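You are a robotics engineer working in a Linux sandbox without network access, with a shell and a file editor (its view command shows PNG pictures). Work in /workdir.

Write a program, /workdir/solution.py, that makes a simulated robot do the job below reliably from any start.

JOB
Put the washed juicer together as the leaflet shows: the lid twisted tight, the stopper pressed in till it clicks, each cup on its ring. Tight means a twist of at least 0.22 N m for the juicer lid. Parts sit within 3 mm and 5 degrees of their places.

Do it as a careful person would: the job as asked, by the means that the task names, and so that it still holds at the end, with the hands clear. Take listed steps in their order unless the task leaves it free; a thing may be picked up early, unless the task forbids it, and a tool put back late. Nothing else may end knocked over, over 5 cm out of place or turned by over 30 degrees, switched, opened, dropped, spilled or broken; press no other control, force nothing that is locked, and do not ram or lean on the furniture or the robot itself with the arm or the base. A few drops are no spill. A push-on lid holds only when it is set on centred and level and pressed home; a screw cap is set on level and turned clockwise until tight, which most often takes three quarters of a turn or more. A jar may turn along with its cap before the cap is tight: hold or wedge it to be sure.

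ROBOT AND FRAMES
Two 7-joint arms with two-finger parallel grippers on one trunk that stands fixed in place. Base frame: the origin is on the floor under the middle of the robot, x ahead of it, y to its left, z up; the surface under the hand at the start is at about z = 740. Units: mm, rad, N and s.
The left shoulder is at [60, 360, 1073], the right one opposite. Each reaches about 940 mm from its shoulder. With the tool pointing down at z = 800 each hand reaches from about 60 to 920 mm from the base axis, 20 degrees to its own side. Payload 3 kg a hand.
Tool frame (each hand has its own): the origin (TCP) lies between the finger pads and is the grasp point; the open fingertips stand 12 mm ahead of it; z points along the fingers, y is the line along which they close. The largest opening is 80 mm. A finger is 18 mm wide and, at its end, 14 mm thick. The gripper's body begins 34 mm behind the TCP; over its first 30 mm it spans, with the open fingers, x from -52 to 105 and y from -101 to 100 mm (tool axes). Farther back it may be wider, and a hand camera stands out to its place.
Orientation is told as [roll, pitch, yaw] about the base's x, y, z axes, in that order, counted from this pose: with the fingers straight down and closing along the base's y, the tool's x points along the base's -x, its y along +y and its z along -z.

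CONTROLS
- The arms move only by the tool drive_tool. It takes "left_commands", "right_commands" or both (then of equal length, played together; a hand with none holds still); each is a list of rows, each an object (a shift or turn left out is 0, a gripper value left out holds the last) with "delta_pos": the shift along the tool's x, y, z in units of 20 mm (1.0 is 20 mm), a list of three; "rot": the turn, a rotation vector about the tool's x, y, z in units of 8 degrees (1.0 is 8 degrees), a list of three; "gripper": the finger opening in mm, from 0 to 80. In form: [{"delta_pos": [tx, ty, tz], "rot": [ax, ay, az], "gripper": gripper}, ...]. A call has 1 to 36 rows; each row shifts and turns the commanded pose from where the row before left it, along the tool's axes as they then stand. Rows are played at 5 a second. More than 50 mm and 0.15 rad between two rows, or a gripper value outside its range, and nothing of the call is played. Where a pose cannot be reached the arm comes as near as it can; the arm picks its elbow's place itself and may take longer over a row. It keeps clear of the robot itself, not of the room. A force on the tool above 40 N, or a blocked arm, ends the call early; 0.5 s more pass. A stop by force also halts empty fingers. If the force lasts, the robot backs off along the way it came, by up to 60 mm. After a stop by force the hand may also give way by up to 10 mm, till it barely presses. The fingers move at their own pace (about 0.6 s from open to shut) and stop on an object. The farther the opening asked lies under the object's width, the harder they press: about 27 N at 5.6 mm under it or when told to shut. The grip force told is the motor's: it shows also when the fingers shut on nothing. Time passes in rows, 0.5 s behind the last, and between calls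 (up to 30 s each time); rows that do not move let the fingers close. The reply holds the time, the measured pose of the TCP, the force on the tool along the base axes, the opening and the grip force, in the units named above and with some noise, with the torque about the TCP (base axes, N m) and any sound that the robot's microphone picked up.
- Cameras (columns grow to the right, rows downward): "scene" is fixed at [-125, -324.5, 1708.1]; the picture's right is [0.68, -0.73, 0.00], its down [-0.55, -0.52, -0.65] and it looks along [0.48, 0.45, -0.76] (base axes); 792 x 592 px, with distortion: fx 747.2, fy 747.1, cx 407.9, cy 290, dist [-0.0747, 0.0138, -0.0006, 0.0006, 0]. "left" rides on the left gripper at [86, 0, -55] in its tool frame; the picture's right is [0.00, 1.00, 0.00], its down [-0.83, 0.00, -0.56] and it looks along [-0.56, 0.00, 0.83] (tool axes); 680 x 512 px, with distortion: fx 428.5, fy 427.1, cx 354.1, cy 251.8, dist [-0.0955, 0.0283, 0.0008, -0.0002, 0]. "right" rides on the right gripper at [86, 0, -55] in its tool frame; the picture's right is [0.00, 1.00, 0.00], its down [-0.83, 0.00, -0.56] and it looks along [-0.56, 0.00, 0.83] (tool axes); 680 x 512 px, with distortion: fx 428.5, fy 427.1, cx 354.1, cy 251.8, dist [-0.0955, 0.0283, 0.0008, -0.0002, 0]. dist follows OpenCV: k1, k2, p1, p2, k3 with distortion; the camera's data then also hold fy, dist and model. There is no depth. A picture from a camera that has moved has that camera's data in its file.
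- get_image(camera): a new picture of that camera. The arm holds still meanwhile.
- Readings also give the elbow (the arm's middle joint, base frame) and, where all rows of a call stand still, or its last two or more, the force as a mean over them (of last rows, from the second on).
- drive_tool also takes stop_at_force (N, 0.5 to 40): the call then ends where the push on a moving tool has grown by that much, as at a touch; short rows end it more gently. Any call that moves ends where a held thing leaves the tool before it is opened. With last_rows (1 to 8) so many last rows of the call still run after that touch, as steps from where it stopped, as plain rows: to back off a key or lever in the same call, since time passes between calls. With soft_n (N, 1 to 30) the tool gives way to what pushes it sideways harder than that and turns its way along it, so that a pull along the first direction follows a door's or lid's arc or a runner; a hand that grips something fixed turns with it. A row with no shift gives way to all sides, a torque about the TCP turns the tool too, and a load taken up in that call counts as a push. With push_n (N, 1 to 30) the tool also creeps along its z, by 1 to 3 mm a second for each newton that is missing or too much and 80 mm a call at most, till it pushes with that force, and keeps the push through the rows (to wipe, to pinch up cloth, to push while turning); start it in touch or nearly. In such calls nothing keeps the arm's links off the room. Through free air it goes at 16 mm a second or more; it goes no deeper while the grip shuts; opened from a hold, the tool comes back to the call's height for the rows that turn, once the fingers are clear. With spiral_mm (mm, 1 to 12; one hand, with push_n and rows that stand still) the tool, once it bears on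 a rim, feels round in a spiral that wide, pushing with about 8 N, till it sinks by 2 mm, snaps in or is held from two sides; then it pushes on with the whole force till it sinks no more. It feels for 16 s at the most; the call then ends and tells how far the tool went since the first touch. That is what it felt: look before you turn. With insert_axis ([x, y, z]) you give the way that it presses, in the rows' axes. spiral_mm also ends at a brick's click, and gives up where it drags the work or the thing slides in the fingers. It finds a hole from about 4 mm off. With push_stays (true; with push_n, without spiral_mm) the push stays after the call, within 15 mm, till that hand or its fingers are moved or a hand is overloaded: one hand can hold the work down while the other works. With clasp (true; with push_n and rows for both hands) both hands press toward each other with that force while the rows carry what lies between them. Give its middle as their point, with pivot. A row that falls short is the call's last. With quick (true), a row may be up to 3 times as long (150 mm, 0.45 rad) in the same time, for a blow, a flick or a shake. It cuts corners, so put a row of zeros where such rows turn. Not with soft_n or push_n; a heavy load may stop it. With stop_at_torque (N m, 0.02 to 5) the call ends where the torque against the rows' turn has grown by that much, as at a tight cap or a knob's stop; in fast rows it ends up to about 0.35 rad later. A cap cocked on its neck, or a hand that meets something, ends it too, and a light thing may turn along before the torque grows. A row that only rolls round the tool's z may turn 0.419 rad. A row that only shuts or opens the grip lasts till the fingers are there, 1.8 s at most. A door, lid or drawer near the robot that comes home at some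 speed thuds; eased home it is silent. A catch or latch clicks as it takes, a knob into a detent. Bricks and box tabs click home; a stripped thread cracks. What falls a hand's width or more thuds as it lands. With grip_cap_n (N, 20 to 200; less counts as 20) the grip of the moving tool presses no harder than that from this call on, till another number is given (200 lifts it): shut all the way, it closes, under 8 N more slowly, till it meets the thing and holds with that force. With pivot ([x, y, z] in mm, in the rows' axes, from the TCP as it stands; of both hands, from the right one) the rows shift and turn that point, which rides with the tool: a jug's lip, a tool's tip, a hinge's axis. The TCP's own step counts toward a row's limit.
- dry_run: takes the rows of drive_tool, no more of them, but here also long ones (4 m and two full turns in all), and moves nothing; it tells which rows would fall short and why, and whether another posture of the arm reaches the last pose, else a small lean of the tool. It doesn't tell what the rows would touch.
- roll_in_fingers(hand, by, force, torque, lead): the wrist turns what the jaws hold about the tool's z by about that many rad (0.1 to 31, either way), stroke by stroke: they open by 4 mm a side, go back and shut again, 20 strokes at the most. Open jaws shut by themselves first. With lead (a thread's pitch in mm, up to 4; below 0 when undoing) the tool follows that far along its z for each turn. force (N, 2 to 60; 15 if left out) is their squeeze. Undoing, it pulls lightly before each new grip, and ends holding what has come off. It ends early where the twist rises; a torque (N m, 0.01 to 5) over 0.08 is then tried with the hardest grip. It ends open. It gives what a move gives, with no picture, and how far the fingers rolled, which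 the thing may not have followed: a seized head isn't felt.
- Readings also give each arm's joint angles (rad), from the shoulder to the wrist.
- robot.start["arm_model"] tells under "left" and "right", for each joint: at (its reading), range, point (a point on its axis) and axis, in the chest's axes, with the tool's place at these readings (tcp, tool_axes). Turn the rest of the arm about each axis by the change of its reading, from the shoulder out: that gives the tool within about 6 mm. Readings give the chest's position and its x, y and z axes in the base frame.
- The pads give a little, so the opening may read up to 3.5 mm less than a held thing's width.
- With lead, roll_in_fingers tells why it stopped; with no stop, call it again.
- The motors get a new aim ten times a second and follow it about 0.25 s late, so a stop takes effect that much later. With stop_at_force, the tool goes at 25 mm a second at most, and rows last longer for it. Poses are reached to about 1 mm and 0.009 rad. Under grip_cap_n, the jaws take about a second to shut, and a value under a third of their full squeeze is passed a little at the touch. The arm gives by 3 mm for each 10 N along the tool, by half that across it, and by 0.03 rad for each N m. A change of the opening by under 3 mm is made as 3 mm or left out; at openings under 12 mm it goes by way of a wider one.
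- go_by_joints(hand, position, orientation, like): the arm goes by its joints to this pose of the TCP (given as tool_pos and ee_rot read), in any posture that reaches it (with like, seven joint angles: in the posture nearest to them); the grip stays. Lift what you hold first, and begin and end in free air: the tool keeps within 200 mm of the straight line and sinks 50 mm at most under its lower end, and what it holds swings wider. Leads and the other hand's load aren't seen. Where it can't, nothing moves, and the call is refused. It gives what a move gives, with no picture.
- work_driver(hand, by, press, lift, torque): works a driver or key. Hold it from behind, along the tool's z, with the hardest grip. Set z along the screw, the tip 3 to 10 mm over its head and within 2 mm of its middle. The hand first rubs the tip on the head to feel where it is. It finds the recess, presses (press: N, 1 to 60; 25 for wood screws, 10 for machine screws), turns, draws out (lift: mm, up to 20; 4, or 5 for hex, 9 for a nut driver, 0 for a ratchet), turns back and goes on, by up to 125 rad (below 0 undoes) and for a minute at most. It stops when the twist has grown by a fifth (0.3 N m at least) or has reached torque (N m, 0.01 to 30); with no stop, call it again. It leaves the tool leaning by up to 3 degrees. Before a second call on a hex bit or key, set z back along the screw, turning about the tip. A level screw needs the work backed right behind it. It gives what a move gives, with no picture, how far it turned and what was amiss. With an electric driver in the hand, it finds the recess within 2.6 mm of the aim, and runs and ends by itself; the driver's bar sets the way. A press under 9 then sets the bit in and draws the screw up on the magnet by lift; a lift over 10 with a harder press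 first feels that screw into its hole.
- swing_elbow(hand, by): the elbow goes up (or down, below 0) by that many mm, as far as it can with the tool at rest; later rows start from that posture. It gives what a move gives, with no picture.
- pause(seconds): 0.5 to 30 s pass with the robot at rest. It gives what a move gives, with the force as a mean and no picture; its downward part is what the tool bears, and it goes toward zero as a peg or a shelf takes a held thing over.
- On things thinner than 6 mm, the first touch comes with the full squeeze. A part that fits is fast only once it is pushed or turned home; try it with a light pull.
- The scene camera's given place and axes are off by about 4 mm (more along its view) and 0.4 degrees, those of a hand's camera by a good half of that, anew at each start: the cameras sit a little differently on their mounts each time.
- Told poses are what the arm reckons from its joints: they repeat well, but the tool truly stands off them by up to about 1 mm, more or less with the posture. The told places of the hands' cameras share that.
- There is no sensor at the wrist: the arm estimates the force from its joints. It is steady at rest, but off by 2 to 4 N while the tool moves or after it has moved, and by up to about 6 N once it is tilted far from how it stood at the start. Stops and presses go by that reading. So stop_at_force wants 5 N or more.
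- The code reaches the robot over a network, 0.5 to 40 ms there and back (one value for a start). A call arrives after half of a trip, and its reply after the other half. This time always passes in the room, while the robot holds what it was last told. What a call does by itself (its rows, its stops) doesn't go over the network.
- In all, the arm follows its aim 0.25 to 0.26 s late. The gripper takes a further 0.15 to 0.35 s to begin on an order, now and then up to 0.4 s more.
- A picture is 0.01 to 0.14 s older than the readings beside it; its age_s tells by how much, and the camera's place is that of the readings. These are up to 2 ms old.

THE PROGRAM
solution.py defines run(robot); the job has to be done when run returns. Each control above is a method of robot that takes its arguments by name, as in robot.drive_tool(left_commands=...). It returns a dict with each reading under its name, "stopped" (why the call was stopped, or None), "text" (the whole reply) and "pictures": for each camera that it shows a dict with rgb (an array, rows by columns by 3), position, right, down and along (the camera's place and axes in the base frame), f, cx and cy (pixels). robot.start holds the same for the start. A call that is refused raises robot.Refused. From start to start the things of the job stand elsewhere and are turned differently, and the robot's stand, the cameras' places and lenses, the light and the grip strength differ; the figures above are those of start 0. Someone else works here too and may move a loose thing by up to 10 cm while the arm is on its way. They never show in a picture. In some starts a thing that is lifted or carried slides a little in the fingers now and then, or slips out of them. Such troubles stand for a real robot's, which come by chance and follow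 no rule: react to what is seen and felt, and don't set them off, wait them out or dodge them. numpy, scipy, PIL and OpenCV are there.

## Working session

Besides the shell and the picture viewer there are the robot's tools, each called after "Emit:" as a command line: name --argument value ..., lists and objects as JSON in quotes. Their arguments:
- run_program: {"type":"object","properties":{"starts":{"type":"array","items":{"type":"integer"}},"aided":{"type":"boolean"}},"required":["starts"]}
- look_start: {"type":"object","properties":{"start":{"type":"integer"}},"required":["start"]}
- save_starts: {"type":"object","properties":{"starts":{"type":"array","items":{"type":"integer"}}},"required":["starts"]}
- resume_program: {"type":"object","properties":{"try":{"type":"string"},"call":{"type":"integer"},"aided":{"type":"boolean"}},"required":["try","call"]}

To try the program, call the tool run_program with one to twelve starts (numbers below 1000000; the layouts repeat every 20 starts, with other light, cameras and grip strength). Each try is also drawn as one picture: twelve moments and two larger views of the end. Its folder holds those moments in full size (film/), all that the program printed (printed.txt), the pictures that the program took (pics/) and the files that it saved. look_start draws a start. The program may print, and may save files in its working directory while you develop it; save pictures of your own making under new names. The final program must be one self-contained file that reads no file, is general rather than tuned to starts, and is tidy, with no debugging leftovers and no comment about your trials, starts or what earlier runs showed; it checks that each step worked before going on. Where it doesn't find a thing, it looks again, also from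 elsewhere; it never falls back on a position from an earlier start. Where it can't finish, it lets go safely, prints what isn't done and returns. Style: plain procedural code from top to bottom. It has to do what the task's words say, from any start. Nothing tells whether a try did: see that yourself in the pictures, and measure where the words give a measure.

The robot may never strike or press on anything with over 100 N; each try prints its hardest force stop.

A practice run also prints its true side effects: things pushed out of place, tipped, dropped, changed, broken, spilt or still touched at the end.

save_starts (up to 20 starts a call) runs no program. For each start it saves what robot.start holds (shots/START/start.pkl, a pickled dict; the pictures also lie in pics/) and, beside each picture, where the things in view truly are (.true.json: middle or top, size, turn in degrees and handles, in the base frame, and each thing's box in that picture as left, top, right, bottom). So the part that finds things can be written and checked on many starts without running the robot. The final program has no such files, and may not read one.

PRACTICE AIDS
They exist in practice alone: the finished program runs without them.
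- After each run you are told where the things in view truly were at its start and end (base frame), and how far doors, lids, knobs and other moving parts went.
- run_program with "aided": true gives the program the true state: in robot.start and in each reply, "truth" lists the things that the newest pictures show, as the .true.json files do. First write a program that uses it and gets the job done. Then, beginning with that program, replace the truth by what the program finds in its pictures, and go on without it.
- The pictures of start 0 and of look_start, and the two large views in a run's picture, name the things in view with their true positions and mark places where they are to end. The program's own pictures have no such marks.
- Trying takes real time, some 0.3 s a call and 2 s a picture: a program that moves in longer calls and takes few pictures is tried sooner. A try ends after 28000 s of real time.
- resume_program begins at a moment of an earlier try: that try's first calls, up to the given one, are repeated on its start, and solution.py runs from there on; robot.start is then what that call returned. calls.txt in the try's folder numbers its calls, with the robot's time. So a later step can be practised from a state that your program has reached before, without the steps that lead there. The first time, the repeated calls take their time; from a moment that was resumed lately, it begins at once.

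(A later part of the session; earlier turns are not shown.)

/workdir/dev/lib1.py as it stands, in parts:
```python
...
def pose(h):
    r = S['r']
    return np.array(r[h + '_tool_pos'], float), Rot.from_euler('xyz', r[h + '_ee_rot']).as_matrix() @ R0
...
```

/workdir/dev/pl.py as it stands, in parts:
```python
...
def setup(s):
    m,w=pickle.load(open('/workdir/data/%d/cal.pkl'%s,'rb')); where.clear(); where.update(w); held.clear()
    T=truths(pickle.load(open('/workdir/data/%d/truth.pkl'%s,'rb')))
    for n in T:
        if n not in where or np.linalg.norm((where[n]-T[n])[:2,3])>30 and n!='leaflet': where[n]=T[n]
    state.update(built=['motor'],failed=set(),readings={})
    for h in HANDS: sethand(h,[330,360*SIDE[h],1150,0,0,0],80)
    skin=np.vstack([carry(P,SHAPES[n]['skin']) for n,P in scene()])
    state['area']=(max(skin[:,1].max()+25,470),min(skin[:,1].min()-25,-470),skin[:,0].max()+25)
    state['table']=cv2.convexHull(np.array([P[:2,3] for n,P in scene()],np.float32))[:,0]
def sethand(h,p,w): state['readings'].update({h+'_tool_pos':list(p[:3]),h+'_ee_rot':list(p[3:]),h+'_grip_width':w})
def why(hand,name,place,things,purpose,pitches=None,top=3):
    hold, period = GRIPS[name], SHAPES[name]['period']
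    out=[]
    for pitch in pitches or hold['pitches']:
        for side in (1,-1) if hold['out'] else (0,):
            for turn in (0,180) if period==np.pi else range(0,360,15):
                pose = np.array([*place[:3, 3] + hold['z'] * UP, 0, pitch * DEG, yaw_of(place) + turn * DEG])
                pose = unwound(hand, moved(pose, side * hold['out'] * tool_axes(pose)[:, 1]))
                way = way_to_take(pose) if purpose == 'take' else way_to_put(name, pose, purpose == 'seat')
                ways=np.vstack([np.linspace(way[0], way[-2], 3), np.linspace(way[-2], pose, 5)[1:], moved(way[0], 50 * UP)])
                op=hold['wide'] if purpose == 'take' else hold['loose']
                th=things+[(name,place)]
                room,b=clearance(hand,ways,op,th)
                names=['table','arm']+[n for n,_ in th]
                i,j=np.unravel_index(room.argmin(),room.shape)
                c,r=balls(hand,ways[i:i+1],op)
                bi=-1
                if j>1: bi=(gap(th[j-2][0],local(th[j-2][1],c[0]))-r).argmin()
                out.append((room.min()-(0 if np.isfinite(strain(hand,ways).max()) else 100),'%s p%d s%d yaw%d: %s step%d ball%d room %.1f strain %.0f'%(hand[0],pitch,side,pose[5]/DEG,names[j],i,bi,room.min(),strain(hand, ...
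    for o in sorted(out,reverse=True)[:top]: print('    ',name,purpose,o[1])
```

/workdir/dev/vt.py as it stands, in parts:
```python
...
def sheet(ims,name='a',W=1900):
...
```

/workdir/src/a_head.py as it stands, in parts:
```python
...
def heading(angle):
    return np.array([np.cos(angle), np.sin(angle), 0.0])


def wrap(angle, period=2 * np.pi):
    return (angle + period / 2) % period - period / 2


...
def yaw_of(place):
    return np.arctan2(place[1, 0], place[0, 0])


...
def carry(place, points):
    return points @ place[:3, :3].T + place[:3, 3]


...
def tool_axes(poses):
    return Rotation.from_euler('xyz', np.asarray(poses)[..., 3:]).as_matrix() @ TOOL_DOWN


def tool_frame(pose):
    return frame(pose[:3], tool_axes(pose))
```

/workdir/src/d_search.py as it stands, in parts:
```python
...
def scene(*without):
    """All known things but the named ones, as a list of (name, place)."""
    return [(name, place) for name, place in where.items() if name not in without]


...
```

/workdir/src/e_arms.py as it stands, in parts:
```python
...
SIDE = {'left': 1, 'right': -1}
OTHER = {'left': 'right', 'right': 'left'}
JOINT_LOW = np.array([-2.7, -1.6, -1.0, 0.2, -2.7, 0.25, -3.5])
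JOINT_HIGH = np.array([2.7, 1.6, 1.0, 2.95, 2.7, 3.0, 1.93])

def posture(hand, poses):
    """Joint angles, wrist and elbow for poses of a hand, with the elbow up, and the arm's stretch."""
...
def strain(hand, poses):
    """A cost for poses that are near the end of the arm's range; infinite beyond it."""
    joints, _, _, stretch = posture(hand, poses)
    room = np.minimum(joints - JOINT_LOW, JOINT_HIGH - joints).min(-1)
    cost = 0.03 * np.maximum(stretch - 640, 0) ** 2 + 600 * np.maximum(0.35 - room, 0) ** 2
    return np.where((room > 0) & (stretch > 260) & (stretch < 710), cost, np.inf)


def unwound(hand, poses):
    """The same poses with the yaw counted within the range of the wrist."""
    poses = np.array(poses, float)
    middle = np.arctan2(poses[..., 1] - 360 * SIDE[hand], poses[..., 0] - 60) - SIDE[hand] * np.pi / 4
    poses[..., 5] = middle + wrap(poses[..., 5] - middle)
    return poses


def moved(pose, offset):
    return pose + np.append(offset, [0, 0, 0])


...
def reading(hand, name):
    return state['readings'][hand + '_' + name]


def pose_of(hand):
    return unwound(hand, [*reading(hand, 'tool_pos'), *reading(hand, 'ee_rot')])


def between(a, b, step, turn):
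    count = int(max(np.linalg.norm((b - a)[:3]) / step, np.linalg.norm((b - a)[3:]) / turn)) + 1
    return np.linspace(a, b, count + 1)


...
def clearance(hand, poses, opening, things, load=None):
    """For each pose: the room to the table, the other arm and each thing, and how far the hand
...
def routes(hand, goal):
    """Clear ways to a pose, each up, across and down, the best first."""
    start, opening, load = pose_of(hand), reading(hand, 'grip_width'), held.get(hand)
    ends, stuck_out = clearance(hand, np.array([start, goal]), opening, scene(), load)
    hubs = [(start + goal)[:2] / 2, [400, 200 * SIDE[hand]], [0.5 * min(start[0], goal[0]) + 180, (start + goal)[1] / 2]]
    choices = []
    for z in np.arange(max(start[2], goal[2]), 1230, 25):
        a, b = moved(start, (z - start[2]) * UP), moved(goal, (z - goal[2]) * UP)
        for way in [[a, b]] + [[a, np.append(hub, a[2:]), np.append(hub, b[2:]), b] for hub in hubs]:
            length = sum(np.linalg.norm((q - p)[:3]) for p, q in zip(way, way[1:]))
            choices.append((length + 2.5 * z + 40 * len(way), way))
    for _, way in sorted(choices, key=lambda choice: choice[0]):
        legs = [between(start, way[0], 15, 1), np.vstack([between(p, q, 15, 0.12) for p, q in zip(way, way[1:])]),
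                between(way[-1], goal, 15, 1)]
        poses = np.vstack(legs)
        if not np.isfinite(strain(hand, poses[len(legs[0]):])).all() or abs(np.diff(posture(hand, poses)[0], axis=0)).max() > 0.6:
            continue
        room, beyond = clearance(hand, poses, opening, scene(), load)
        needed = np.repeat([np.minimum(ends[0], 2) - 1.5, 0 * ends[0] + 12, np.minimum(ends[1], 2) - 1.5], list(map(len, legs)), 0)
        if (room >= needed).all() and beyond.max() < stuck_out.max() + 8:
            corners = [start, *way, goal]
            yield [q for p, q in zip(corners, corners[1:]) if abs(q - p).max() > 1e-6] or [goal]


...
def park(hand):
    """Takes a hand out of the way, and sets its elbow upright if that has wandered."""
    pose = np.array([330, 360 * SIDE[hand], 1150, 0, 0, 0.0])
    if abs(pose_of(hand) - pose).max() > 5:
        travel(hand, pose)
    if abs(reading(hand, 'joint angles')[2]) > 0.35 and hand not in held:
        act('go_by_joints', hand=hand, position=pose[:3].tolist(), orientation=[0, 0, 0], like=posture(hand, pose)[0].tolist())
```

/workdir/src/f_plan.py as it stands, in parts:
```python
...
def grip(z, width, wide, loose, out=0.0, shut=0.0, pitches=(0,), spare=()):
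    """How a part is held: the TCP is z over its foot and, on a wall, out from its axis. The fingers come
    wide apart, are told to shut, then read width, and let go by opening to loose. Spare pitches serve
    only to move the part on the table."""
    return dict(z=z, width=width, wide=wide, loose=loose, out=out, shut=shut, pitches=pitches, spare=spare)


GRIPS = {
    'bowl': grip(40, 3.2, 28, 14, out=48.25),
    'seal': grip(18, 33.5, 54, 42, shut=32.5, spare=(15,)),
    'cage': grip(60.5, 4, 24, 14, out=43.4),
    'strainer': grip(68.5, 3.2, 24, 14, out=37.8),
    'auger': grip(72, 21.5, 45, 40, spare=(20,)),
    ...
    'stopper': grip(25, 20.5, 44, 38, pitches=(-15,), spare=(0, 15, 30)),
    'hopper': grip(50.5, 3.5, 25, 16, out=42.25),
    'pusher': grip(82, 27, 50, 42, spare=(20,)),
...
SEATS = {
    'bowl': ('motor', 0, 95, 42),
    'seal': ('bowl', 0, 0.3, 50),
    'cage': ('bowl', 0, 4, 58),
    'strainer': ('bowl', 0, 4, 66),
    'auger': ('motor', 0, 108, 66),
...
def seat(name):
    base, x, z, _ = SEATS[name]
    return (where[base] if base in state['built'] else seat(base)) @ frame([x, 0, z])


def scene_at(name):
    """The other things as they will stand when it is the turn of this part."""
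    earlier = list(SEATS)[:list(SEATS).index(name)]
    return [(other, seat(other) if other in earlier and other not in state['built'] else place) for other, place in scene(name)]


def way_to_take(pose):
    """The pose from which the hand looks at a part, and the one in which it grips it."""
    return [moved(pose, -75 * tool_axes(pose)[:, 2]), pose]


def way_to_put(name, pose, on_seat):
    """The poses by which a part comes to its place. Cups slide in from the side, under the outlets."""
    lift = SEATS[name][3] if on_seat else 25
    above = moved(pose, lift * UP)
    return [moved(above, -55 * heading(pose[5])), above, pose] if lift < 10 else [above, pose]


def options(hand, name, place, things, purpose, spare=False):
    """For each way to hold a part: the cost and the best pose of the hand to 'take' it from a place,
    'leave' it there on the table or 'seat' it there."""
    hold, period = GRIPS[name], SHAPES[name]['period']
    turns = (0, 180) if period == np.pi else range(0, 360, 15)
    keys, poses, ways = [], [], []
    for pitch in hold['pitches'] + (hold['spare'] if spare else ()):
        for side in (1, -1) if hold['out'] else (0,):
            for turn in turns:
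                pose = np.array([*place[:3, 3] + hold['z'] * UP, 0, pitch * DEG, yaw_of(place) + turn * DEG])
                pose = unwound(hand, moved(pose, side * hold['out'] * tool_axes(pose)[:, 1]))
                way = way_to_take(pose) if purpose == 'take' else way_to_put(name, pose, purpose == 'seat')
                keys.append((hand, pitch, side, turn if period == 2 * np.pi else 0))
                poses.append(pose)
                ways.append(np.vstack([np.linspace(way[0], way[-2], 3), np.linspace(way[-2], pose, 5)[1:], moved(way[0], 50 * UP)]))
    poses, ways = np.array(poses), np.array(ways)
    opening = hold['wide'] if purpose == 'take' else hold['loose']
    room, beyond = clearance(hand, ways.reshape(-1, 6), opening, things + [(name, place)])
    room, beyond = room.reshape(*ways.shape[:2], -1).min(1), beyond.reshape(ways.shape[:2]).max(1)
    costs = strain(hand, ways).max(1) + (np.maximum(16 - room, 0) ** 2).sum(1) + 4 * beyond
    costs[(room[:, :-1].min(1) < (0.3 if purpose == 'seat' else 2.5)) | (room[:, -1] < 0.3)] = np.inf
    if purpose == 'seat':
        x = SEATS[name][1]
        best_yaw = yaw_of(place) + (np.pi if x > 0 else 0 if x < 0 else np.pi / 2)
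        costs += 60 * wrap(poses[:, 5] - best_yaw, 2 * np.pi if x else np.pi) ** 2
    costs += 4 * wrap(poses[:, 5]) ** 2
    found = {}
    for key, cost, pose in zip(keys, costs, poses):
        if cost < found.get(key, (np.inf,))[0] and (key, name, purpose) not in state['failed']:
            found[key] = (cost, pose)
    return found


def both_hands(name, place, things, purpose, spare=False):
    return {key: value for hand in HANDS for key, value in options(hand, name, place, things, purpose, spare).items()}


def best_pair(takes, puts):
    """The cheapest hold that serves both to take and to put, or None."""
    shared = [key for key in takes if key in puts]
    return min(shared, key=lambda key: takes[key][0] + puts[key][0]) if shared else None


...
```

```bash
cd /workdir; export OMP_NUM_THREADS=1 OPENBLAS_NUM_THREADS=1
python - <<'EOF'
import re
p='src/e_arms.py'; s=open(p).read()
s=s.replace("JOINT_HIGH = np.array([2.7, 1.6, 1.0, 2.95, 2.7, 3.0, 1.93])","JOINT_HIGH = np.array([2.7, 1.6, 1.0, 3.02, 2.7, 3.0, 1.93])")
s=s.replace("(room > 0) & (stretch > 260) & (stretch < 710)","(room > 0) & (stretch < 712)")
open(p,'w').write(s)
p='src/f_plan.py'; s=open(p).read()
s=s.replace("moved(above, -55 * heading(pose[5]))","moved(above, 55 * heading(pose[5]))")
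s=s.replace("(0.3 if purpose == 'seat' else 2.5)","(-1 if purpose == 'seat' else 2.5)")
s=s.replace("""        best_yaw = yaw_of(place) + (np.pi if x > 0 else 0 if x < 0 else np.pi / 2)
""","""        best_yaw = yaw_of(place) + (np.where(x * poses[:, 4] > 0, 0, np.pi) if x else np.pi / 2)
""")
s=s.replace("'seal': grip(18, 33.5, 54, 42,","'seal': grip(18, 33.5, 54, 39,")
s=s.replace("    costs += 4 * wrap(poses[:, 5]) ** 2\n","    costs += 4 * wrap(poses[:, 5]) ** 2 + 0.002 * np.maximum(-SIDE[hand] * poses[:, 1], 0) ** 2\n")
open(p,'w').write(s)
EOF
cat > dev/t7.py <<'EOF'
from pl import *
def explain(hand,goal):
    start, opening, load = pose_of(hand), reading(hand, 'grip_width'), held.get(hand)
    ends, stuck_out = clearance(hand, np.array([start, goal]), opening, scene(), load)
    names=['table','arm']+[n for n,_ in scene()]; msgs=[]
    for z in (max(start[2],goal[2],1050),max(start[2],goal[2],1150)):
        a, b = moved(start, (z - start[2]) * UP), moved(goal, (z - goal[2]) * UP); way=[a,b]
        legs = [between(start, way[0], 15, 1), np.vstack([between(p, q, 15, 0.12) for p, q in zip(way, way[1:])]), between(way[-1], goal, 15, 1)]
        poses=np.vstack(legs); leg=np.repeat([0,1,2],list(map(len,legs)))
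        st=strain(hand,poses); m='z%d'%z
        if not np.isfinite(st[len(legs[0]):]).all():
            k=np.nonzero(~np.isfinite(st))[0][-1]; j,_,_,sx=posture(hand,poses[k]); m+=' strain leg%d %s %d'%(leg[k],j.round(1).tolist(),sx)
        d=abs(np.diff(posture(hand, poses)[0], axis=0))
        if d.max()>0.6: m+=' jump j%d leg%d'%(d.max(0).argmax(),leg[d.max(1).argmax()])
        room, beyond = clearance(hand, poses, opening, scene(), load)
        needed = np.repeat([np.minimum(ends[0], 2) - 1.5, 0 * ends[0] + 12, np.minimum(ends[1], 2) - 1.5], list(map(len, legs)), 0)
        if (room<needed).any():
            i,j=np.unravel_index((room-needed).argmin(),room.shape); m+=' room %s leg%d %.0f'%(names[j],leg[i],room[i,j])
        if beyond.max() >= stuck_out.max() + 8: m+=' beyond %d leg%d'%(beyond.max(),leg[beyond.argmax()])
        msgs.append(m)
    return '\n      NOWAY %s %s->%s %s\n'%(hand,np.append(start[:3],start[4:]/DEG).round().astype(int).tolist(),np.append(goal[:3],goal[4:]/DEG).round().astype(int).tolist(),msgs)
def go(h,goal,w):
    state['readings'][h+'_grip_width']=w; goal=unwound(h,goal)
    way=next(routes(h,goal),None); r=explain(h,goal) if way is None else ''; sethand(h,goal,w)
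    return r
def carryit(name,key,a,b,onseat):
    h=key[0]; o=OTHER[h]; r=''
    if abs(pose_of(o)[2]-1150)>1: r+=go(o,np.array([330,360*SIDE[o],1150,0,0,0.]),40)
    r+=go(h,way_to_take(a)[0],GRIPS[name]['wide']); held[h]=(name,np.linalg.inv(tool_frame(a))@where.pop(name)); sethand(h,moved(a,30*UP),0)
    way=way_to_put(name,b,onseat); r+=go(h,way[0],GRIPS[name]['width']); del held[h]; sethand(h,moved(way[0],30*UP),40)
    return r
for s in map(int,sys.argv[1:]):
    setup(s); t=time.time(); out=[]
    def parked(f,*a):
        save=dict(state['readings'])
        for h in HANDS: sethand(h,[330,360*SIDE[h],1150,0,0,0],80)
        r=f(*a); state['readings']=save; return r
    def relay(name,tag):
        p=parked(plan_relay,name)
        if not p: out.append('%s!NORELAY %s'%(tag,name)); return
        key,a,b,place=p; r=carryit(name,key,a,b,False); where[name]=place
        out.append('%s(%s %s%d->%s)%s'%(tag,name,key[0][0],key[1],place[:2,3].round().astype(int).tolist(),r))
    for name in SEATS:
        if not both_hands(name,where[name],scene_at(name),'take',True): relay(name,'EARLY')
    for name in SEATS:
        for k in range(2):
            takes,seats=parked(both_hands,name,where[name],scene(name),'take'),parked(both_hands,name,seat(name),scene(name),'seat'); key=best_pair(takes,seats)
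            if key or k: break
            relay(name,'RELAY')
        if not key: out.append('!FAIL %s %d %d'%(name,len(takes),len(seats)))
        else:
            r=carryit(name,key,takes[key][1],seats[key][1],True)
            out.append('%s:%s%d'%(name[:3],key[0][0],takes[key][0])+r)
        where[name]=seat(name); state['built'].append(name)
    print(s,' '.join(out),'%.0fs'%(time.time()-t),flush=True)
EOF
cd dev; (python t7.py 20 21 22 23 > /tmp/o1 2>&1 &  python t7.py 24 25 26 27 > /tmp/o2 2>&1; wait); cat /tmp/o1 /tmp/o2 | cut -c1-330
```

```text
20 EARLY!NORELAY cage bow:l12 sea:l193 RELAY!NORELAY cage !FAIL cage 0 4 str:l88 aug:r137 lid:l36 RELAY(gate l30->[502, -75]) gat:r69 sto:l129
      NOWAY left [330, 360, 1150, 0, 0]->[329, -173, 837, -15, 13] ['z1150 room arm leg1 -37', 'z1150 room arm leg1 -37']
 hop:r29 pus:l44 pul:r172 jui:l176 5s
21 bow:l11 sea:l198 cag:r113
      NOWAY right [330, -360, 1150, 0, 0]->[341, 190, 876, 0, 0] ['z1150 room arm leg1 -50 beyond 38 leg1', 'z1150 room arm leg1 -50 beyond 38 leg1']

      NOWAY right [341, 190, 830, 0, 0]->[530, 64, 958, 0, -8] ['z1050 room arm leg1 -6', 'z1150 room arm leg1 -50']
 str:l100 aug:r136 lid:r20 gat:r344
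      NOWAY right [536, 107, 1044, 0, -8]->[457, 276, 847, -15, 54] ['z1050 room arm leg1 5', 'z1150 room arm leg1 -18']
 sto:l167
      NOWAY left [330, 360, 1150, 0, 0]->[355, -252, 837, -15, -4] ['z1150 room arm leg1 -73', 'z1150 room arm leg1 -73']

      NOWAY left [374, -253, 795, -15, -4]->[549, 196, 904, -15, -98] ['z1050 room arm leg1 -62', 'z1150 room arm leg1 -57']
 hop:r84 pus:l79 pul:r172 jui:l175 5s
22 EARLY!NORELAY gate bow:l16 sea:l399 cag:l65 str:l61 aug:l100 lid:r20 RELAY!NORELAY gate !FAIL gate 0 1 sto:l99 hop:r35 pus:r58 pul:r178 jui:l180 3s
23 bow:l28 sea:r211 cag:r170
      NOWAY right [412, 254, 830, 0, 0]->[519, 4, 958, 0, 2] ['z1050 room arm leg1 -14', 'z1150 room arm leg1 -30']
 str:l96 aug:r159 lid:l68
      NOWAY left [330, 360, 1150, 0, 0]->[333, -154, 896, 0, 6] ['z1150 room arm leg1 -14', 'z1150 room arm leg1 -14']
 gat:r76 sto:l58 hop:r33 pus:r69 pul:r176 jui:l175 3s
24 bow:l15 RELAY(seal l15->[693, 260]) sea:l143 cag:l78 str:l85 aug:l134 lid:r28 RELAY(gate r15->[368, -90]) gat:r74 sto:r55 hop:r35 pus:r93 pul:r172 jui:l186 5s
25 EARLY!NORELAY gate bow:l11 sea:r189 cag:l59 str:l73 aug:l117 lid:r20 RELAY!NORELAY gate !FAIL gate 0 1 sto:l71 hop:r36 pus:l128
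      NOWAY left [330, 360, 1150, 0, 0]->[392, -216, 897, 0, 4] ['z1150 room arm leg1 -10', 'z1150 room arm leg1 -10']

      NOWAY left [392, -216, 852, 0, 4]->[626, -22, 1098, 0, 0] ['z1097 room arm leg1 -12', 'z1150 room arm leg1 -9']
 pul:r173 jui:l172 4s
26 EARLY!NORELAY strainer EARLY(gate r15->[440, 228]) bow:l34
      NOWAY right [440, 228, 830, 15, 0]->[330, -360, 1150, 0, 0] ['z1150 room arm leg1 6', 'z1150 room arm leg1 6']
 sea:r259
      NOWAY right [330, -360, 1150, 0, 0]->[311, 233, 833, 0, -26] ['z1150 room arm leg1 -63 beyond 24 leg1', 'z1150 room arm leg1 -63 beyond 24 leg1']

      NOWAY right [311, 233, 788, 0, -26]->[528, -15, 903, 0, 0] ['z1050 room arm leg1 -43', 'z1150 room arm leg1 -58']
 cag:r71 RELAY!NORELAY strainer !FAIL strainer 0 4 aug:l131 lid:r27 gat:r135
      NOWAY right [528, -15, 1044, 0, 0]->[421, 228, 847, -15, 0] ['z1050 room arm leg1 -34', 'z1150 room arm leg2 -37']
 sto:l58 hop:r106 RELAY(pusher r20->[365, -122]) pus:l55 pul:r172 jui:l176 7s
27 bow:l25 sea:l210 cag:r88
      NOWAY right [330, -360, 1150, 0, 0]->[349, 149, 876, 0, 9] ['z1150 room arm leg1 -9 beyond 36 leg1', 'z1150 room arm leg1 -9 beyond 36 leg1']
 str:l103 RELAY(auger r20->[346, -116]) aug:l130 lid:r35 RELAY(gate r30->[346, -91]) gat:r78 RELAY(stopper r15->[346, -66]) sto:l64 hop:r38 pus:r81 pul:r172 jui:l176 6s
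```

```bash
cd /workdir; export OMP_NUM_THREADS=1 OPENBLAS_NUM_THREADS=1
python - <<'EOF'
p='src/e_arms.py'; s=open(p).read()
s=s.replace("JOINT_LOW = np.array([-2.7, -1.6, -1.0, 0.2, -2.7, 0.25, -3.5])","JOINT_LOW = np.array([-2.7, -1.6, -1.0, 0.2, -2.7, 0.12, -3.5])")
s=s.replace("""    for z in np.arange(max(start[2], goal[2]), 1230, 25):""","""    for z in [start[2], goal[2], *np.arange(min(start[2], goal[2], 980) + 20, 1200, 30)]:""")
s=s.replace("choices.append((length + 2.5 * z + 40 * len(way), way))","choices.append((length + abs(z - start[2]) + abs(z - goal[2]) + 0.2 * abs(z - 1020) + 40 * len(way), way))")
s=s.replace("[400, 200 * SIDE[hand]]","[480, 200 * SIDE[hand]]")
s=s.replace("pose = np.array([330, 360 * SIDE[hand], 1150, 0, 0, 0.0])","pose = np.array([480, 360 * SIDE[hand], 1260, 0, 0, 0.0])")
open(p,'w').write(s)
p='src/f_plan.py'; s=open(p).read()
old=s[s.index("    turns = (0, 180) if period"):s.index("                poses.append(pose)")]
new="""    turns = range(0, 360, 15 if period != np.pi else 90 if spare else 180)
    keys, poses, ways = [], [], []
    for pitch in hold['pitches'] + (hold['spare'] if spare else ()):
        for side in (1, -1) if hold['out'] else (0,):
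            for turn in turns:
                height = hold['z'] + (2 if pitch and hold['out'] else 0)
                pose = np.array([*place[:3, 3] + height * UP, 0, pitch * DEG, yaw_of(place) + turn * DEG])
                pose = unwound(hand, moved(pose, side * hold['out'] * tool_axes(pose)[:, 1]))
                way = way_to_take(pose) if purpose == 'take' else way_to_put(name, pose, purpose == 'seat')
                keys.append((hand, pitch, side, turn % round(period / DEG) if period else 0))
"""
s=s.replace(old,new)
s=s.replace("out=48.25)","out=48.25, spare=(-15, 15))").replace("out=43.4)","out=43.4, spare=(-15, 15))").replace("out=37.8)","out=37.8, spare=(-15, 15))").replace("out=42.25)","out=42.25, spare=(-15, 15))")
open(p,'w').write(s)
for p in ('dev/pl.py','dev/t7.py'):
    s=open(p).read().replace("330,360*SIDE[h],1150","480,360*SIDE[h],1260").replace("330,360*SIDE[o],1150","480,360*SIDE[o],1260").replace("[2]-1150)","[2]-1260)")
    s=s.replace("for z in (max(start[2],goal[2],1050),max(start[2],goal[2],1150)):","for z in (930,1050):")
    s=s.replace("""    for name in SEATS:
        if not both_hands(name,where[name],scene_at(name),'take',True): relay(name,'EARLY')
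    for name in SEATS:
""","""    for name in SEATS:
        for later in list(SEATS)[list(SEATS).index(name)+1:]:
            if not parked(both_hands,later,where[later],scene_at(later),'take',True): relay(later,'EARLY')
""")
    open(p,'w').write(s)
EOF
cd dev; (python t7.py 20 21 22 23 24 25 26 27 28 29 > /tmp/o1 2>&1 &  python t7.py 30 31 32 33 34 35 36 37 38 39 > /tmp/o2 2>&1; wait); cat /tmp/o1 /tmp/o2 | cut -c1-330
```

```text
20 bow:l12 sea:l158 cag:l117 str:l53 aug:l148 lid:l36 RELAY(gate l30->[527, -75]) gat:r53 sto:l129 hop:r29 pus:l36 pul:r172 jui:l176 12s
21 bow:l11 sea:l173 cag:l106 str:l60 aug:l147 lid:r20 gat:r336 sto:l165 hop:r49 pus:l42 pul:r172 jui:l175 12s
22 bow:l15 sea:l399 cag:l44 str:l39 aug:l98 lid:r20 RELAY(gate r0->[516, -61]) gat:r55 sto:l99 hop:r35 pus:r31 pul:r178 jui:l180 12s
23 bow:l13 sea:r172 cag:l83 str:l57 aug:r119 lid:r60
      NOWAY right [333, -154, 851, 0, 6]->[517, 47, 1014, 0, 2] ['z930 room auger leg1 -17', 'z1050 beyond 26 leg0']
 gat:r43 sto:l58 hop:r31 pus:r36 pul:r176 jui:l175 11s
24 bow:l12 sea:l178 cag:l50 str:l52 aug:r118 lid:r20 RELAY(gate l30->[393, 110]) gat:r65 sto:r49 hop:r29 pus:r50 pul:r172 jui:l186 12s
25 EARLY!NORELAY gate bow:l11 EARLY!NORELAY gate sea:r183 EARLY!NORELAY gate cag:l43 EARLY!NORELAY gate str:l45 EARLY!NORELAY gate aug:l98 EARLY!NORELAY gate lid:r20 RELAY!NORELAY gate !FAIL gate 0 1 sto:l58 hop:r29 pus:r56 pul:r173 jui:l172 10s
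26 EARLY(gate r15->[440, 228]) bow:l15 sea:r259 cag:r56 str:l79 aug:r124 lid:r20 gat:r134 sto:l57 hop:r62 pus:r63 pul:r172 jui:l176 10s
27 bow:l14 sea:l170 cag:r84 str:l62 RELAY(auger r20->[346, -116]) aug:l123 lid:r20 RELAY(gate l0->[346, -91]) gat:r69 RELAY(stopper r15->[346, -66]) sto:l64 hop:r42 pus:r43 pul:r172 jui:l176 12s
28 bow:l16 sea:l184 cag:l46 str:l64 aug:l101 lid:r20 gat:r115 sto:l50 hop:r31 pus:l67 pul:r172 jui:l173 10s
29 bow:l26 sea:l152 cag:l42 str:l41 aug:l121 lid:r20 gat:r127 sto:l44 hop:r72 pus:l165
      NOWAY left [504, -245, 852, 0, -4]->[697, 72, 1098, 0, 14] ['z930 room hopper leg1 -28', 'z1050 room arm leg1 -13']
 pul:r177 jui:l178 9s
30 EARLY!NORELAY gate bow:l15 EARLY!NORELAY gate sea:r183 EARLY!NORELAY gate cag:l111 EARLY!NORELAY gate str:l106 EARLY!NORELAY gate aug:l113 EARLY!NORELAY gate lid:r27 RELAY!NORELAY gate !FAIL gate 0 1 sto:l60 hop:l75 pus:r38 pul:r176 jui:l175 10s
31 bow:l15 sea:r171 cag:l84 str:l82 aug:r145 lid:r20 RELAY(gate l0->[420, 172]) gat:r90 sto:l67 hop:r31 pus:r33 pul:r172 jui:l175 10s
32 RELAY!NORELAY bowl !FAIL bowl 0 45 sea:l158 cag:l44 str:l49 aug:l235 RELAY(lid r0->[542, 174]) lid:l20 gat:r60 sto:l271 RELAY(hopper r0->[567, 199]) hop:l32 pus:l73 pul:r187 jui:l184 15s
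33 bow:l15 sea:r275 cag:l57 str:l91 aug:r109 lid:r24 gat:r103 RELAY(stopper r0->[330, 92]) sto:l59 hop:r48 pus:r25 pul:r175 jui:l172 11s
34 bow:l12 sea:l175 cag:l71 str:l53 aug:r112 lid:r20 RELAY(gate l15->[444, 108]) gat:r62 sto:l51 hop:r30 pus:r55 pul:r175 jui:l217 9s
35 bow:l15 sea:r143 cag:l113 str:l60 aug:r147 lid:r26 RELAY(gate r30->[416, -159]) gat:r74 sto:l67 hop:r41 pus:l30 pul:r172 jui:l180 10s
36 bow:l13 sea:r200 cag:l55 str:l35 aug:r114 lid:r20 gat:r60 sto:l83 hop:r45 pus:r37 pul:r174 jui:l172 9s
37 bow:l14 sea:l193 cag:l43 str:l46 aug:r121 lid:r20 RELAY(gate r30->[462, -131]) gat:l68 sto:r132 hop:r74 pus:r25 pul:r173 RELAY(juice cup l0->[437, -131]) jui:r175 11s
38 bow:l16 sea:l151 cag:l74 str:r57 aug:r101 lid:r20 gat:r57 sto:l78 hop:r30 pus:r52 pul:r172 jui:l178 9s
39 bow:l13 sea:l196 cag:l63 str:l104 aug:r144 lid:r21 RELAY(gate r30->[442, -158]) gat:r70 sto:l45 hop:r34 pus:l27 pul:r176 jui:l176 9s
```

```bash
cd /workdir; export OMP_NUM_THREADS=1 OPENBLAS_NUM_THREADS=1
sed -i 's/for turn in (0,180) if period==np.pi else range(0,360,15):/for turn in range(0,360,90) if period==np.pi else range(0,360,15):/' dev/pl.py
cat >> dev/pl.py <<'EOF'
def topview(k=0.8):
    im=np.full((int(820*k),int(1250*k),3),255,np.uint8)
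    for n,P in scene():
        for p in carry(P,SHAPES[n]['skin']): cv2.circle(im,(int((750-p[1])*k),int((1050-p[0])*k)),1,(int(min(255,p[2]-740)),100,200),-1)
        cv2.putText(im,n,(int((750-P[1,3])*k),int((1050-P[0,3])*k)),0,0.4,(0,0,0),1)
    return im
EOF
cat > dev/t8.py <<'EOF'
from pl import *
ims=[]
for s,n in [(25,'gate'),(30,'gate'),(32,'bowl'),(21,'gate')]:
    setup(s); print(s,n,where[n][:2,3].round(), yaw_of(where[n])/DEG)
    for h in HANDS: why(h,n,where[n],scene(n),'take',pitches=(0,15,-15,30,-30,45,-45),top=4)
    ims.append(topview(0.75))
sheet(ims)
EOF
cd dev; python t8.py
```

```text
25 gate [725. -10.] 26.182009156975255
     gate take l p0 s0 yaw-153: motor step6 ball51 room -11.6 strain 45
     gate take l p0 s0 yaw26: motor step6 ball52 room -19.0 strain 45
     gate take l p15 s0 yaw-153: motor step6 ball51 room -23.7 strain 7
     gate take l p0 s0 yaw-63: motor step6 ball20 room -26.0 strain 45
     gate take r p0 s0 yaw206: motor step6 ball51 room -11.6 strain 26
     gate take r p0 s0 yaw26: motor step6 ball52 room -19.0 strain 26
     gate take r p45 s0 yaw-63: leaflet step6 ball32 room -21.0 strain 89
     gate take r p-45 s0 yaw116: leaflet step6 ball33 room -21.0 strain 89
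30 gate [635.   6.] -36.775135466189546
     gate take l p0 s0 yaw-216: leaflet step6 ball52 room -3.9 strain 4
     gate take l p15 s0 yaw-36: leaflet step6 ball32 room -4.6 strain 19
     gate take l p0 s0 yaw-36: motor step6 ball52 room -16.2 strain 0
     gate take l p0 s0 yaw53: motor step6 ball50 room -19.4 strain 0
     gate take r p0 s0 yaw143: leaflet step6 ball52 room -3.9 strain 0
     gate take r p15 s0 yaw-36: leaflet step6 ball32 room -4.6 strain 0
     gate take r p0 s0 yaw-36: motor step6 ball52 room -16.2 strain 0
     gate take r p30 s0 yaw-36: leaflet step6 ball32 room -16.7 strain 15
32 bowl [939. 380.] -88.47851366771741
     bowl take l p30 s-1 yaw-148: bowl step5 ball1 room 11.0 strain 123
     bowl take l p30 s-1 yaw-133: bowl step5 ball1 room 11.0 strain 132
     bowl take l p-30 s1 yaw46: bowl step5 ball16 room 11.0 strain 132
     bowl take l p-30 s1 yaw31: bowl step5 ball16 room 11.0 strain 123
     bowl take r p0 s1 yaw241: bowl step6 ball7 room 12.6 strain inf
     bowl take r p0 s1 yaw76: bowl step6 ball7 room 12.6 strain inf
     bowl take r p0 s1 yaw61: bowl step6 ball7 room 12.6 strain inf
     bowl take r p0 s1 yaw256: bowl step6 ball17 room 12.6 strain inf
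21 gate [468. 292.] 53.739005963443816
     gate take l p15 s0 yaw-36: gate step6 ball5 room 19.0 strain 0
     gate take l p30 s0 yaw-36: gate step6 ball5 room 19.0 strain 0
     gate take l p-15 s0 yaw-216: gate step6 ball5 room 19.0 strain 56
     gate take l p0 s0 yaw-36: strainer step6 ball44 room 18.0 strain 53
     gate take r p15 s0 yaw-36: gate step6 ball5 room 19.0 strain 66
     gate take r p30 s0 yaw-36: gate step6 ball5 room 19.0 strain 83
     gate take r p-15 s0 yaw143: gate step6 ball0 room 19.0 strain 66
     gate take r p0 s0 yaw143: strainer step6 ball21 room 18.0 strain 66
```

View /workdir/pics/a.png

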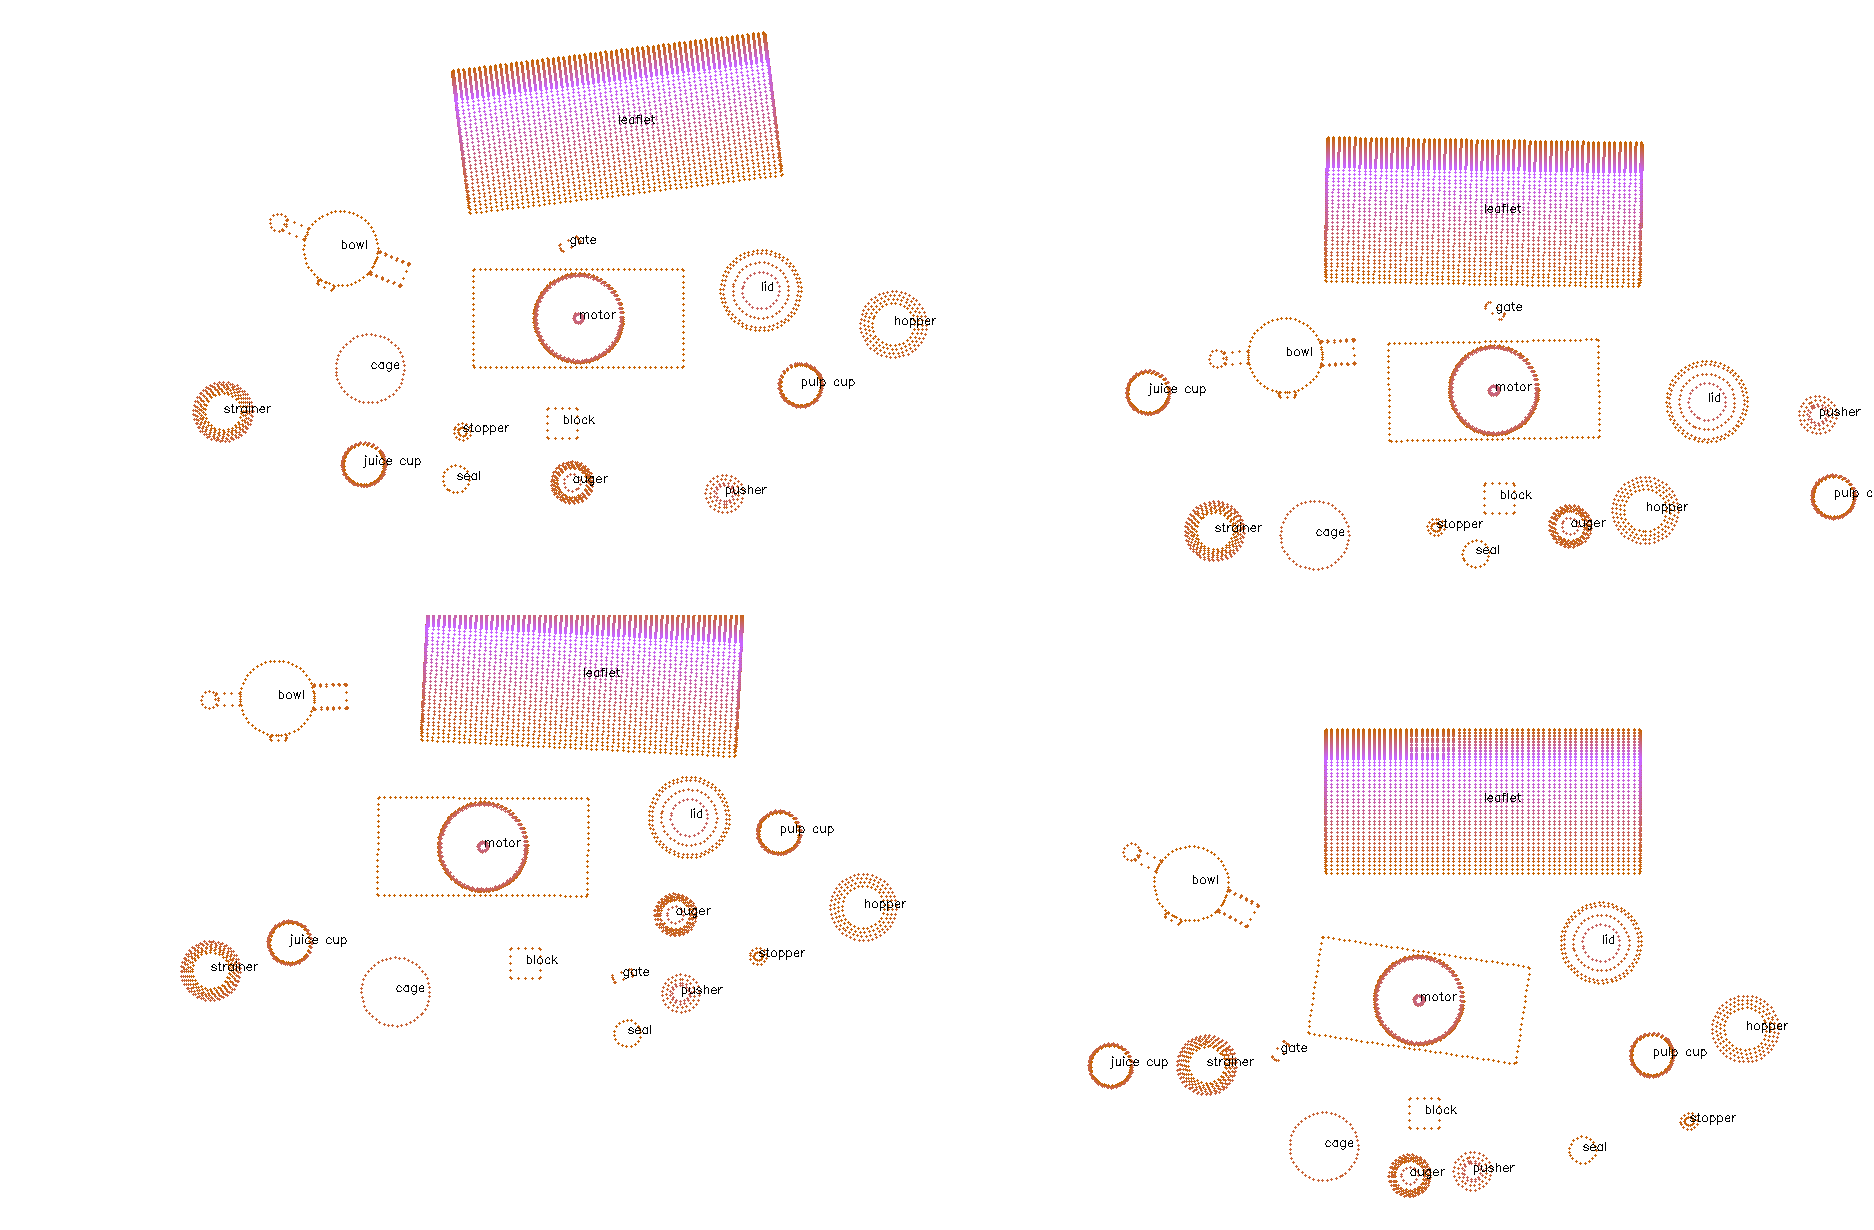

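```bash
cd /workdir; for r in 007 008; do echo "== $r"; sed -n '/^def run/,$p' runs/${r}_start0/solution.py | head -40; grep -E "spin|TRUE juicer (lid|bowl|auger)" runs/${r}_start0/printed.txt | cut -c1-230 | sed 's/err \[[^]]*\] \[[^]]*\]//' | tail -32; done
```

```text
== 007
def run(robot):
    begin(robot)
    M = np.array([520.2, 150.3, 0])
    S['cmd']['left'] = (pose('left')[0], ori(D(-20)))
    for i in range(16):
        spin('left', 4, 3, push_n=5)
        if pose('left')[0][2] < 928: break
    snap('right', 'aug_f'); truth('juicer auger')
    rel('left', -Z * 20, step=5, stop_at_force=8); snap('right', 'aug_g'); truth('juicer auger')
    grip('left', 40); rel('left', Z * 70, step=15); snap('left', 'aug_h'); truth('juicer auger', 'juice strainer')
    move('left', [450, 380, 1020], ori())
    move('right', [450, -100, 1020], ori())
    move('left', *aim(M + Z * 920, 260, -70, 15))
    snap('right', 'x')
    fetch('right', 'left', 'juicer lid', 'lid', 0, 95 - 14, 30, 70, M, 1025)
    rel('right', -Z * 85, step=5, stop_at_force=6); snap('left', 'lid_e'); truth('juicer lid')
    for i in range(8):
        r = spin('right', 15, 3, push_n=6, stop_at_torque=0.5)
        if i % 2: snap('left', 'lid_f%d' % i); truth('juicer lid', 'juicer bowl')
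        if r['stopped']: break
    snap('left', 'lid_g'); truth('juicer lid', 'juicer bowl', 'juicer motor')
spin yaw -24.0 l [521.5 150.3 933.3]  F [-3.7, 1.1, 3.0] T [-0.31, 0.05, -0.12] w 21.4 26.9 t 142.7 
spin yaw -27.8 l [521.2 150.2 932.4]  F [-2.1, 0.1, -0.1] T [-0.25, -0.11, -0.17] w 21.4 26.9 t 143.8 
spin yaw -31.9 l [521.2 150.1 929.4]  F [-1.8, -0.1, 0.8] T [-0.09, 0.06, -0.23] w 21.4 27.2 t 145.0 
spin yaw -35.8 l [521.2 150.4 927.5]  F [-1.3, -0.6, 0.0] T [-0.03, -0.08, -0.11] w 21.4 26.9 t 146.1 
   TRUE juicer auger [521.0, 151.0, 893.0] 91.0 1 [855.0, 930.0]
   TRUE juicer auger [521.0, 150.0, 885.0] 91.0 1 [848.0, 923.0]
   TRUE juicer auger [520.0, 151.0, 885.0] 91.0 0 [848.0, 922.0]
   TRUE juicer lid [516.0, -89.0, 787.0] 98.0 0 [740.0, 835.0]
   TRUE juicer lid [517.0, -90.0, 828.0] 98.0 0 [780.0, 876.0]
   TRUE juicer lid [521.0, 150.0, 992.0] 98.0 0 [944.0, 1040.0]
   TRUE juicer lid [520.0, 150.0, 992.0] 98.0 0 [944.0, 1040.0]
   TRUE juicer lid [521.0, 150.0, 927.0] 97.0 0 [879.0, 974.0]
spin yaw 15.1 r [519.3 150.5 959. ]  F [-0.7, -0.5, 3.5] T [-0.16, 0.09, 0.07] w 49.0 27.1 t 174.9 
spin yaw -0.1 r [519.2 150.5 958.9]  F [3.5, 0.6, 3.6] T [-0.24, 0.16, 0.12] w 49.0 26.8 t 176.0 
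   TRUE juicer lid [520.0, 150.0, 926.0] 67.0 0 [878.0, 973.0]
   TRUE juicer bowl [517.0, 153.0, 860.0] -92.0 0 [835.0, 885.0]
spin yaw -14.8 r [519.3 150.7 958.5]  F [1.0, -0.9, 4.1] T [-0.19, 0.06, 0.11] w 49.0 27.9 t 177.2 
spin yaw -30.1 r [518.9 151.  958. ]  F [0.3, -1.5, 4.0] T [-0.15, 0.12, 0.02] w 49.0 27.6 t 178.3 
   TRUE juicer lid [520.0, 150.0, 925.0] 37.0 0 [878.0, 973.0]
   TRUE juicer bowl [517.0, 153.0, 860.0] -93.0 0 [835.0, 885.0]
spin yaw -44.8 r [519.  151.1 957.7]  F [2.5, 1.8, 2.7] T [-0.18, 0.15, -0.04] w 49.0 26.5 t 179.5 
spin yaw -60.0 r [519.3 151.1 957.1]  F [2.9, 0.9, 3.7] T [-0.18, 0.17, -0.06] w 49.0 27.0 t 180.6 
   TRUE juicer lid [520.0, 150.0, 925.0] 8.0 0 [877.0, 972.0]
   TRUE juicer bowl [517.0, 153.0, 860.0] -93.0 0 [835.0, 885.0]
spin yaw -75.0 r [519.3 151.1 956.8]  F [3.5, -0.3, 3.3] T [-0.06, 0.18, 0.17] w 49.0 27.0 t 181.8 
spin yaw -90.0 r [519.4 150.8 956.3]  F [-0.1, -2.2, 4.6] T [-0.07, 0.16, 0.09] w 49.0 26.9 t 182.9 
   TRUE juicer lid [520.0, 149.0, 924.0] -23.0 0 [876.0, 971.0]
   TRUE juicer bowl [516.0, 152.0, 860.0] -93.0 0 [835.0, 885.0]
   TRUE juicer lid [520.0, 149.0, 924.0] -23.0 0 [876.0, 971.0]
   TRUE juicer bowl [516.0, 152.0, 860.0] -93.0 0 [835.0, 885.0]
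== 008
def run(robot):
    begin(robot)
    M = np.array([520.0, 150.0, 0])
    grip('right', 62)
    move('right', pose('right')[0], ori(D(70)), ang=0.4)
    grip('right', 0)
    t0 = None
    for i in range(14):
        r = spin('right', 10, 3, push_n=5, stop_at_torque=0.4)
        if r['stopped']: break
    snap('left', 'lid_h'); truth('juicer lid', 'juicer bowl', 'juicer motor')
    for i in range(3):
        r = spin('right', 1.5, 1, still=2)
    snap('left', 'lid_i'); truth('juicer lid', 'juicer bowl', 'juicer motor')
    grip('right', 70); rel('right', Z * 80); snap('right', 'lid_j'); truth('juicer lid', 'juicer bowl', 'juicer motor')
    move('right', [450, -150, 1050], ori())
    by = S['T']['juicer bowl']['yaw']
    # gate with the left hand
    move('left', [540, 340, 1020], ori(D(-96), D(-20)), grip=45)
    G = at('pulp gate')
    move('left', G + Z * 830); snap('left', 'gate_a'); truth('pulp gate')
    G = at('pulp gate'); gy = S['T']['pulp gate']['yaw']
    move('left', G + Z * 800, ori(D(gy), D(-20)))
    move('left', G + Z * 777, step=10); grip('left', 0); rel('left', Z * 40, step=15); snap('left', 'gate_b'); truth('pulp gate')
    # set it down again, nearer, for the right hand
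    move('left', [560, 338, 900]); move('left', [400, 280, 1000]); move('left', [390, 40, 900]); move('left', [390, 40, 790]); rel('left', -Z * 16, step=4, stop_at_force=6); grip('left', 45); rel('left', Z * 60); snap('left', 'gate_c'); truth('pulp gate')
    move('left', [380, 200, 1050]); move('left', [450, 380, 1050], ori())
    G = at('pulp gate'); gy = S['T']['pulp gate']['yaw'] + 180
    move('right', G + Z * 1000, ori(D(gy), D(-20)), grip=45)
    move('right', G + Z * 800); move('right', G + Z * 777, step=10); grip('right', 0); rel('right', Z * 140, step=30)
    T = M + 82.5 * az(by)
    move('right', T + Z * 920, ori(D(by + 180), D(-20))); snap('right', 'gate_d'); truth('pulp gate')
    rel('right', T - at('pulp gate')); snap('right', 'gate_e'); truth('pulp gate')
    rel('right', -Z * 45, step=5, stop_at_force=6); snap('right', 'gate_f'); truth('pulp gate', 'juicer bowl')
    grip('right', 40); rel('right', Z * 40); snap('right', 'gate_g'); truth('pulp gate', 'juicer bowl')
    rel('right', [-30, -80, 60])
    # stopper: right hand brings it, left takes it
    G = at('spout stopper')
    move('right', G + Z * 950, ori(D(0)), grip=45); move('right', G + Z * 820); snap('right', 'stop_a'); truth('spout stopper'); G = at('spout stopper')
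    move('right', G + Z * 790); move('right', G + Z * 766, step=10); grip('right', 0); rel('right', Z * 140)
spin yaw 60.3 r [519.2 150.7 953. ]  F [0.3, -0.6, 3.5] T [0.03, 0.31, -0.1] w 49.3 26.4 t 188.7 
spin yaw 50.1 r [519.4 150.7 952.8]  F [-0.4, -2.1, 4.4] T [-0.1, 0.27, 0.13] w 49.3 26.9 t 189.8 
spin yaw 40.4 r [519.4 150.9 952.5]  F [-0.8, -1.7, 5.5] T [0.02, 0.43, -0.08] w 49.3 26.8 t 191.0 
spin yaw 30.6 r [519.4 150.6 952.2]  F [0.8, -1.7, 4.2] T [0.09, 0.42, 0.04] w 49.3 27.0 t 192.1 
spin yaw 20.8 r [519.6 150.2 951.9]  F [1.2, 0.8, 3.7] T [-0.22, 0.12, 0.25] w 49.3 27.1 t 193.2 
spin yaw 10.8 r [520.  150.3 951.6]  F [3.1, 0.6, 4.4] T [-0.23, 0.13, 0.27] w 49.0 25.9 t 194.3 
spin yaw 5.2 r [519.2 150.2 951.2]  F [1.0, 1.3, -0.3] T [-0.24, 0.18, -0.01] w 49.3 27.2 t 195.5 stopped in row 3 (right hand): the torque grew by the amount asked; the commanded pose is now the measured one
   TRUE juicer lid [520.0, 149.0, 923.0] -82.0 0 [875.0, 970.0]
   TRUE juicer bowl [516.0, 152.0, 860.0] -92.0 0 [835.0, 885.0]
spin yaw 3.8 r [519.4 150.2 951.2]  F [2.1, -0.2, -0.6] T [-0.21, 0.23, 0.01] w 49.3 26.9 t 196.7 
spin yaw 3.7 r [519.4 150.2 951.2]  F [2.1, -0.7, -0.6] T [-0.21, 0.22, 0.73] w 49.3 27.4 t 197.8 
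spin yaw 2.5 r [519.  150.1 951.2]  F [0.9, 0.6, -0.7] T [-0.38, 0.2, 0.8] w 49.3 26.5 t 198.9 
   TRUE juicer lid [520.0, 149.0, 922.0] -84.0 0 [875.0, 970.0]
   TRUE juicer bowl [516.0, 152.0, 860.0] -93.0 0 [835.0, 885.0]
   TRUE juicer lid [520.0, 149.0, 922.0] -83.0 0 [875.0, 970.0]
   TRUE juicer bowl [516.0, 152.0, 860.0] -93.0 0 [835.0, 885.0]
   TRUE juicer bowl [516.0, 152.0, 860.0] -93.0 0 [835.0, 885.0]
   TRUE juicer bowl [516.0, 152.0, 860.0] -93.0 0 [835.0, 885.0]
   TRUE juicer bowl [516.0, 152.0, 860.0] -93.0 0 [835.0, 885.0]
   TRUE juicer bowl [516.0, 152.0, 860.0] -93.0 0 [835.0, 885.0]
   TRUE juicer bowl [516.0, 152.0, 860.0] -93.0 0 [835.0, 885.0]
   TRUE juicer bowl [516.0, 152.0, 860.0] -93.0 0 [835.0, 885.0]
   TRUE juicer bowl [516.0, 152.0, 860.0] -93.0 0 [835.0, 885.0]
   TRUE juicer bowl [516.0, 152.0, 860.0] -93.0 0 [835.0, 885.0]
   TRUE juicer bowl [516.0, 152.0, 860.0] -93.0 0 [835.0, 885.0]
   TRUE juicer bowl [516.0, 152.0, 860.0] -93.0 0 [835.0, 885.0]
   TRUE juicer bowl [516.0, 152.0, 860.0] -93.0 0 [835.0, 885.0]
```

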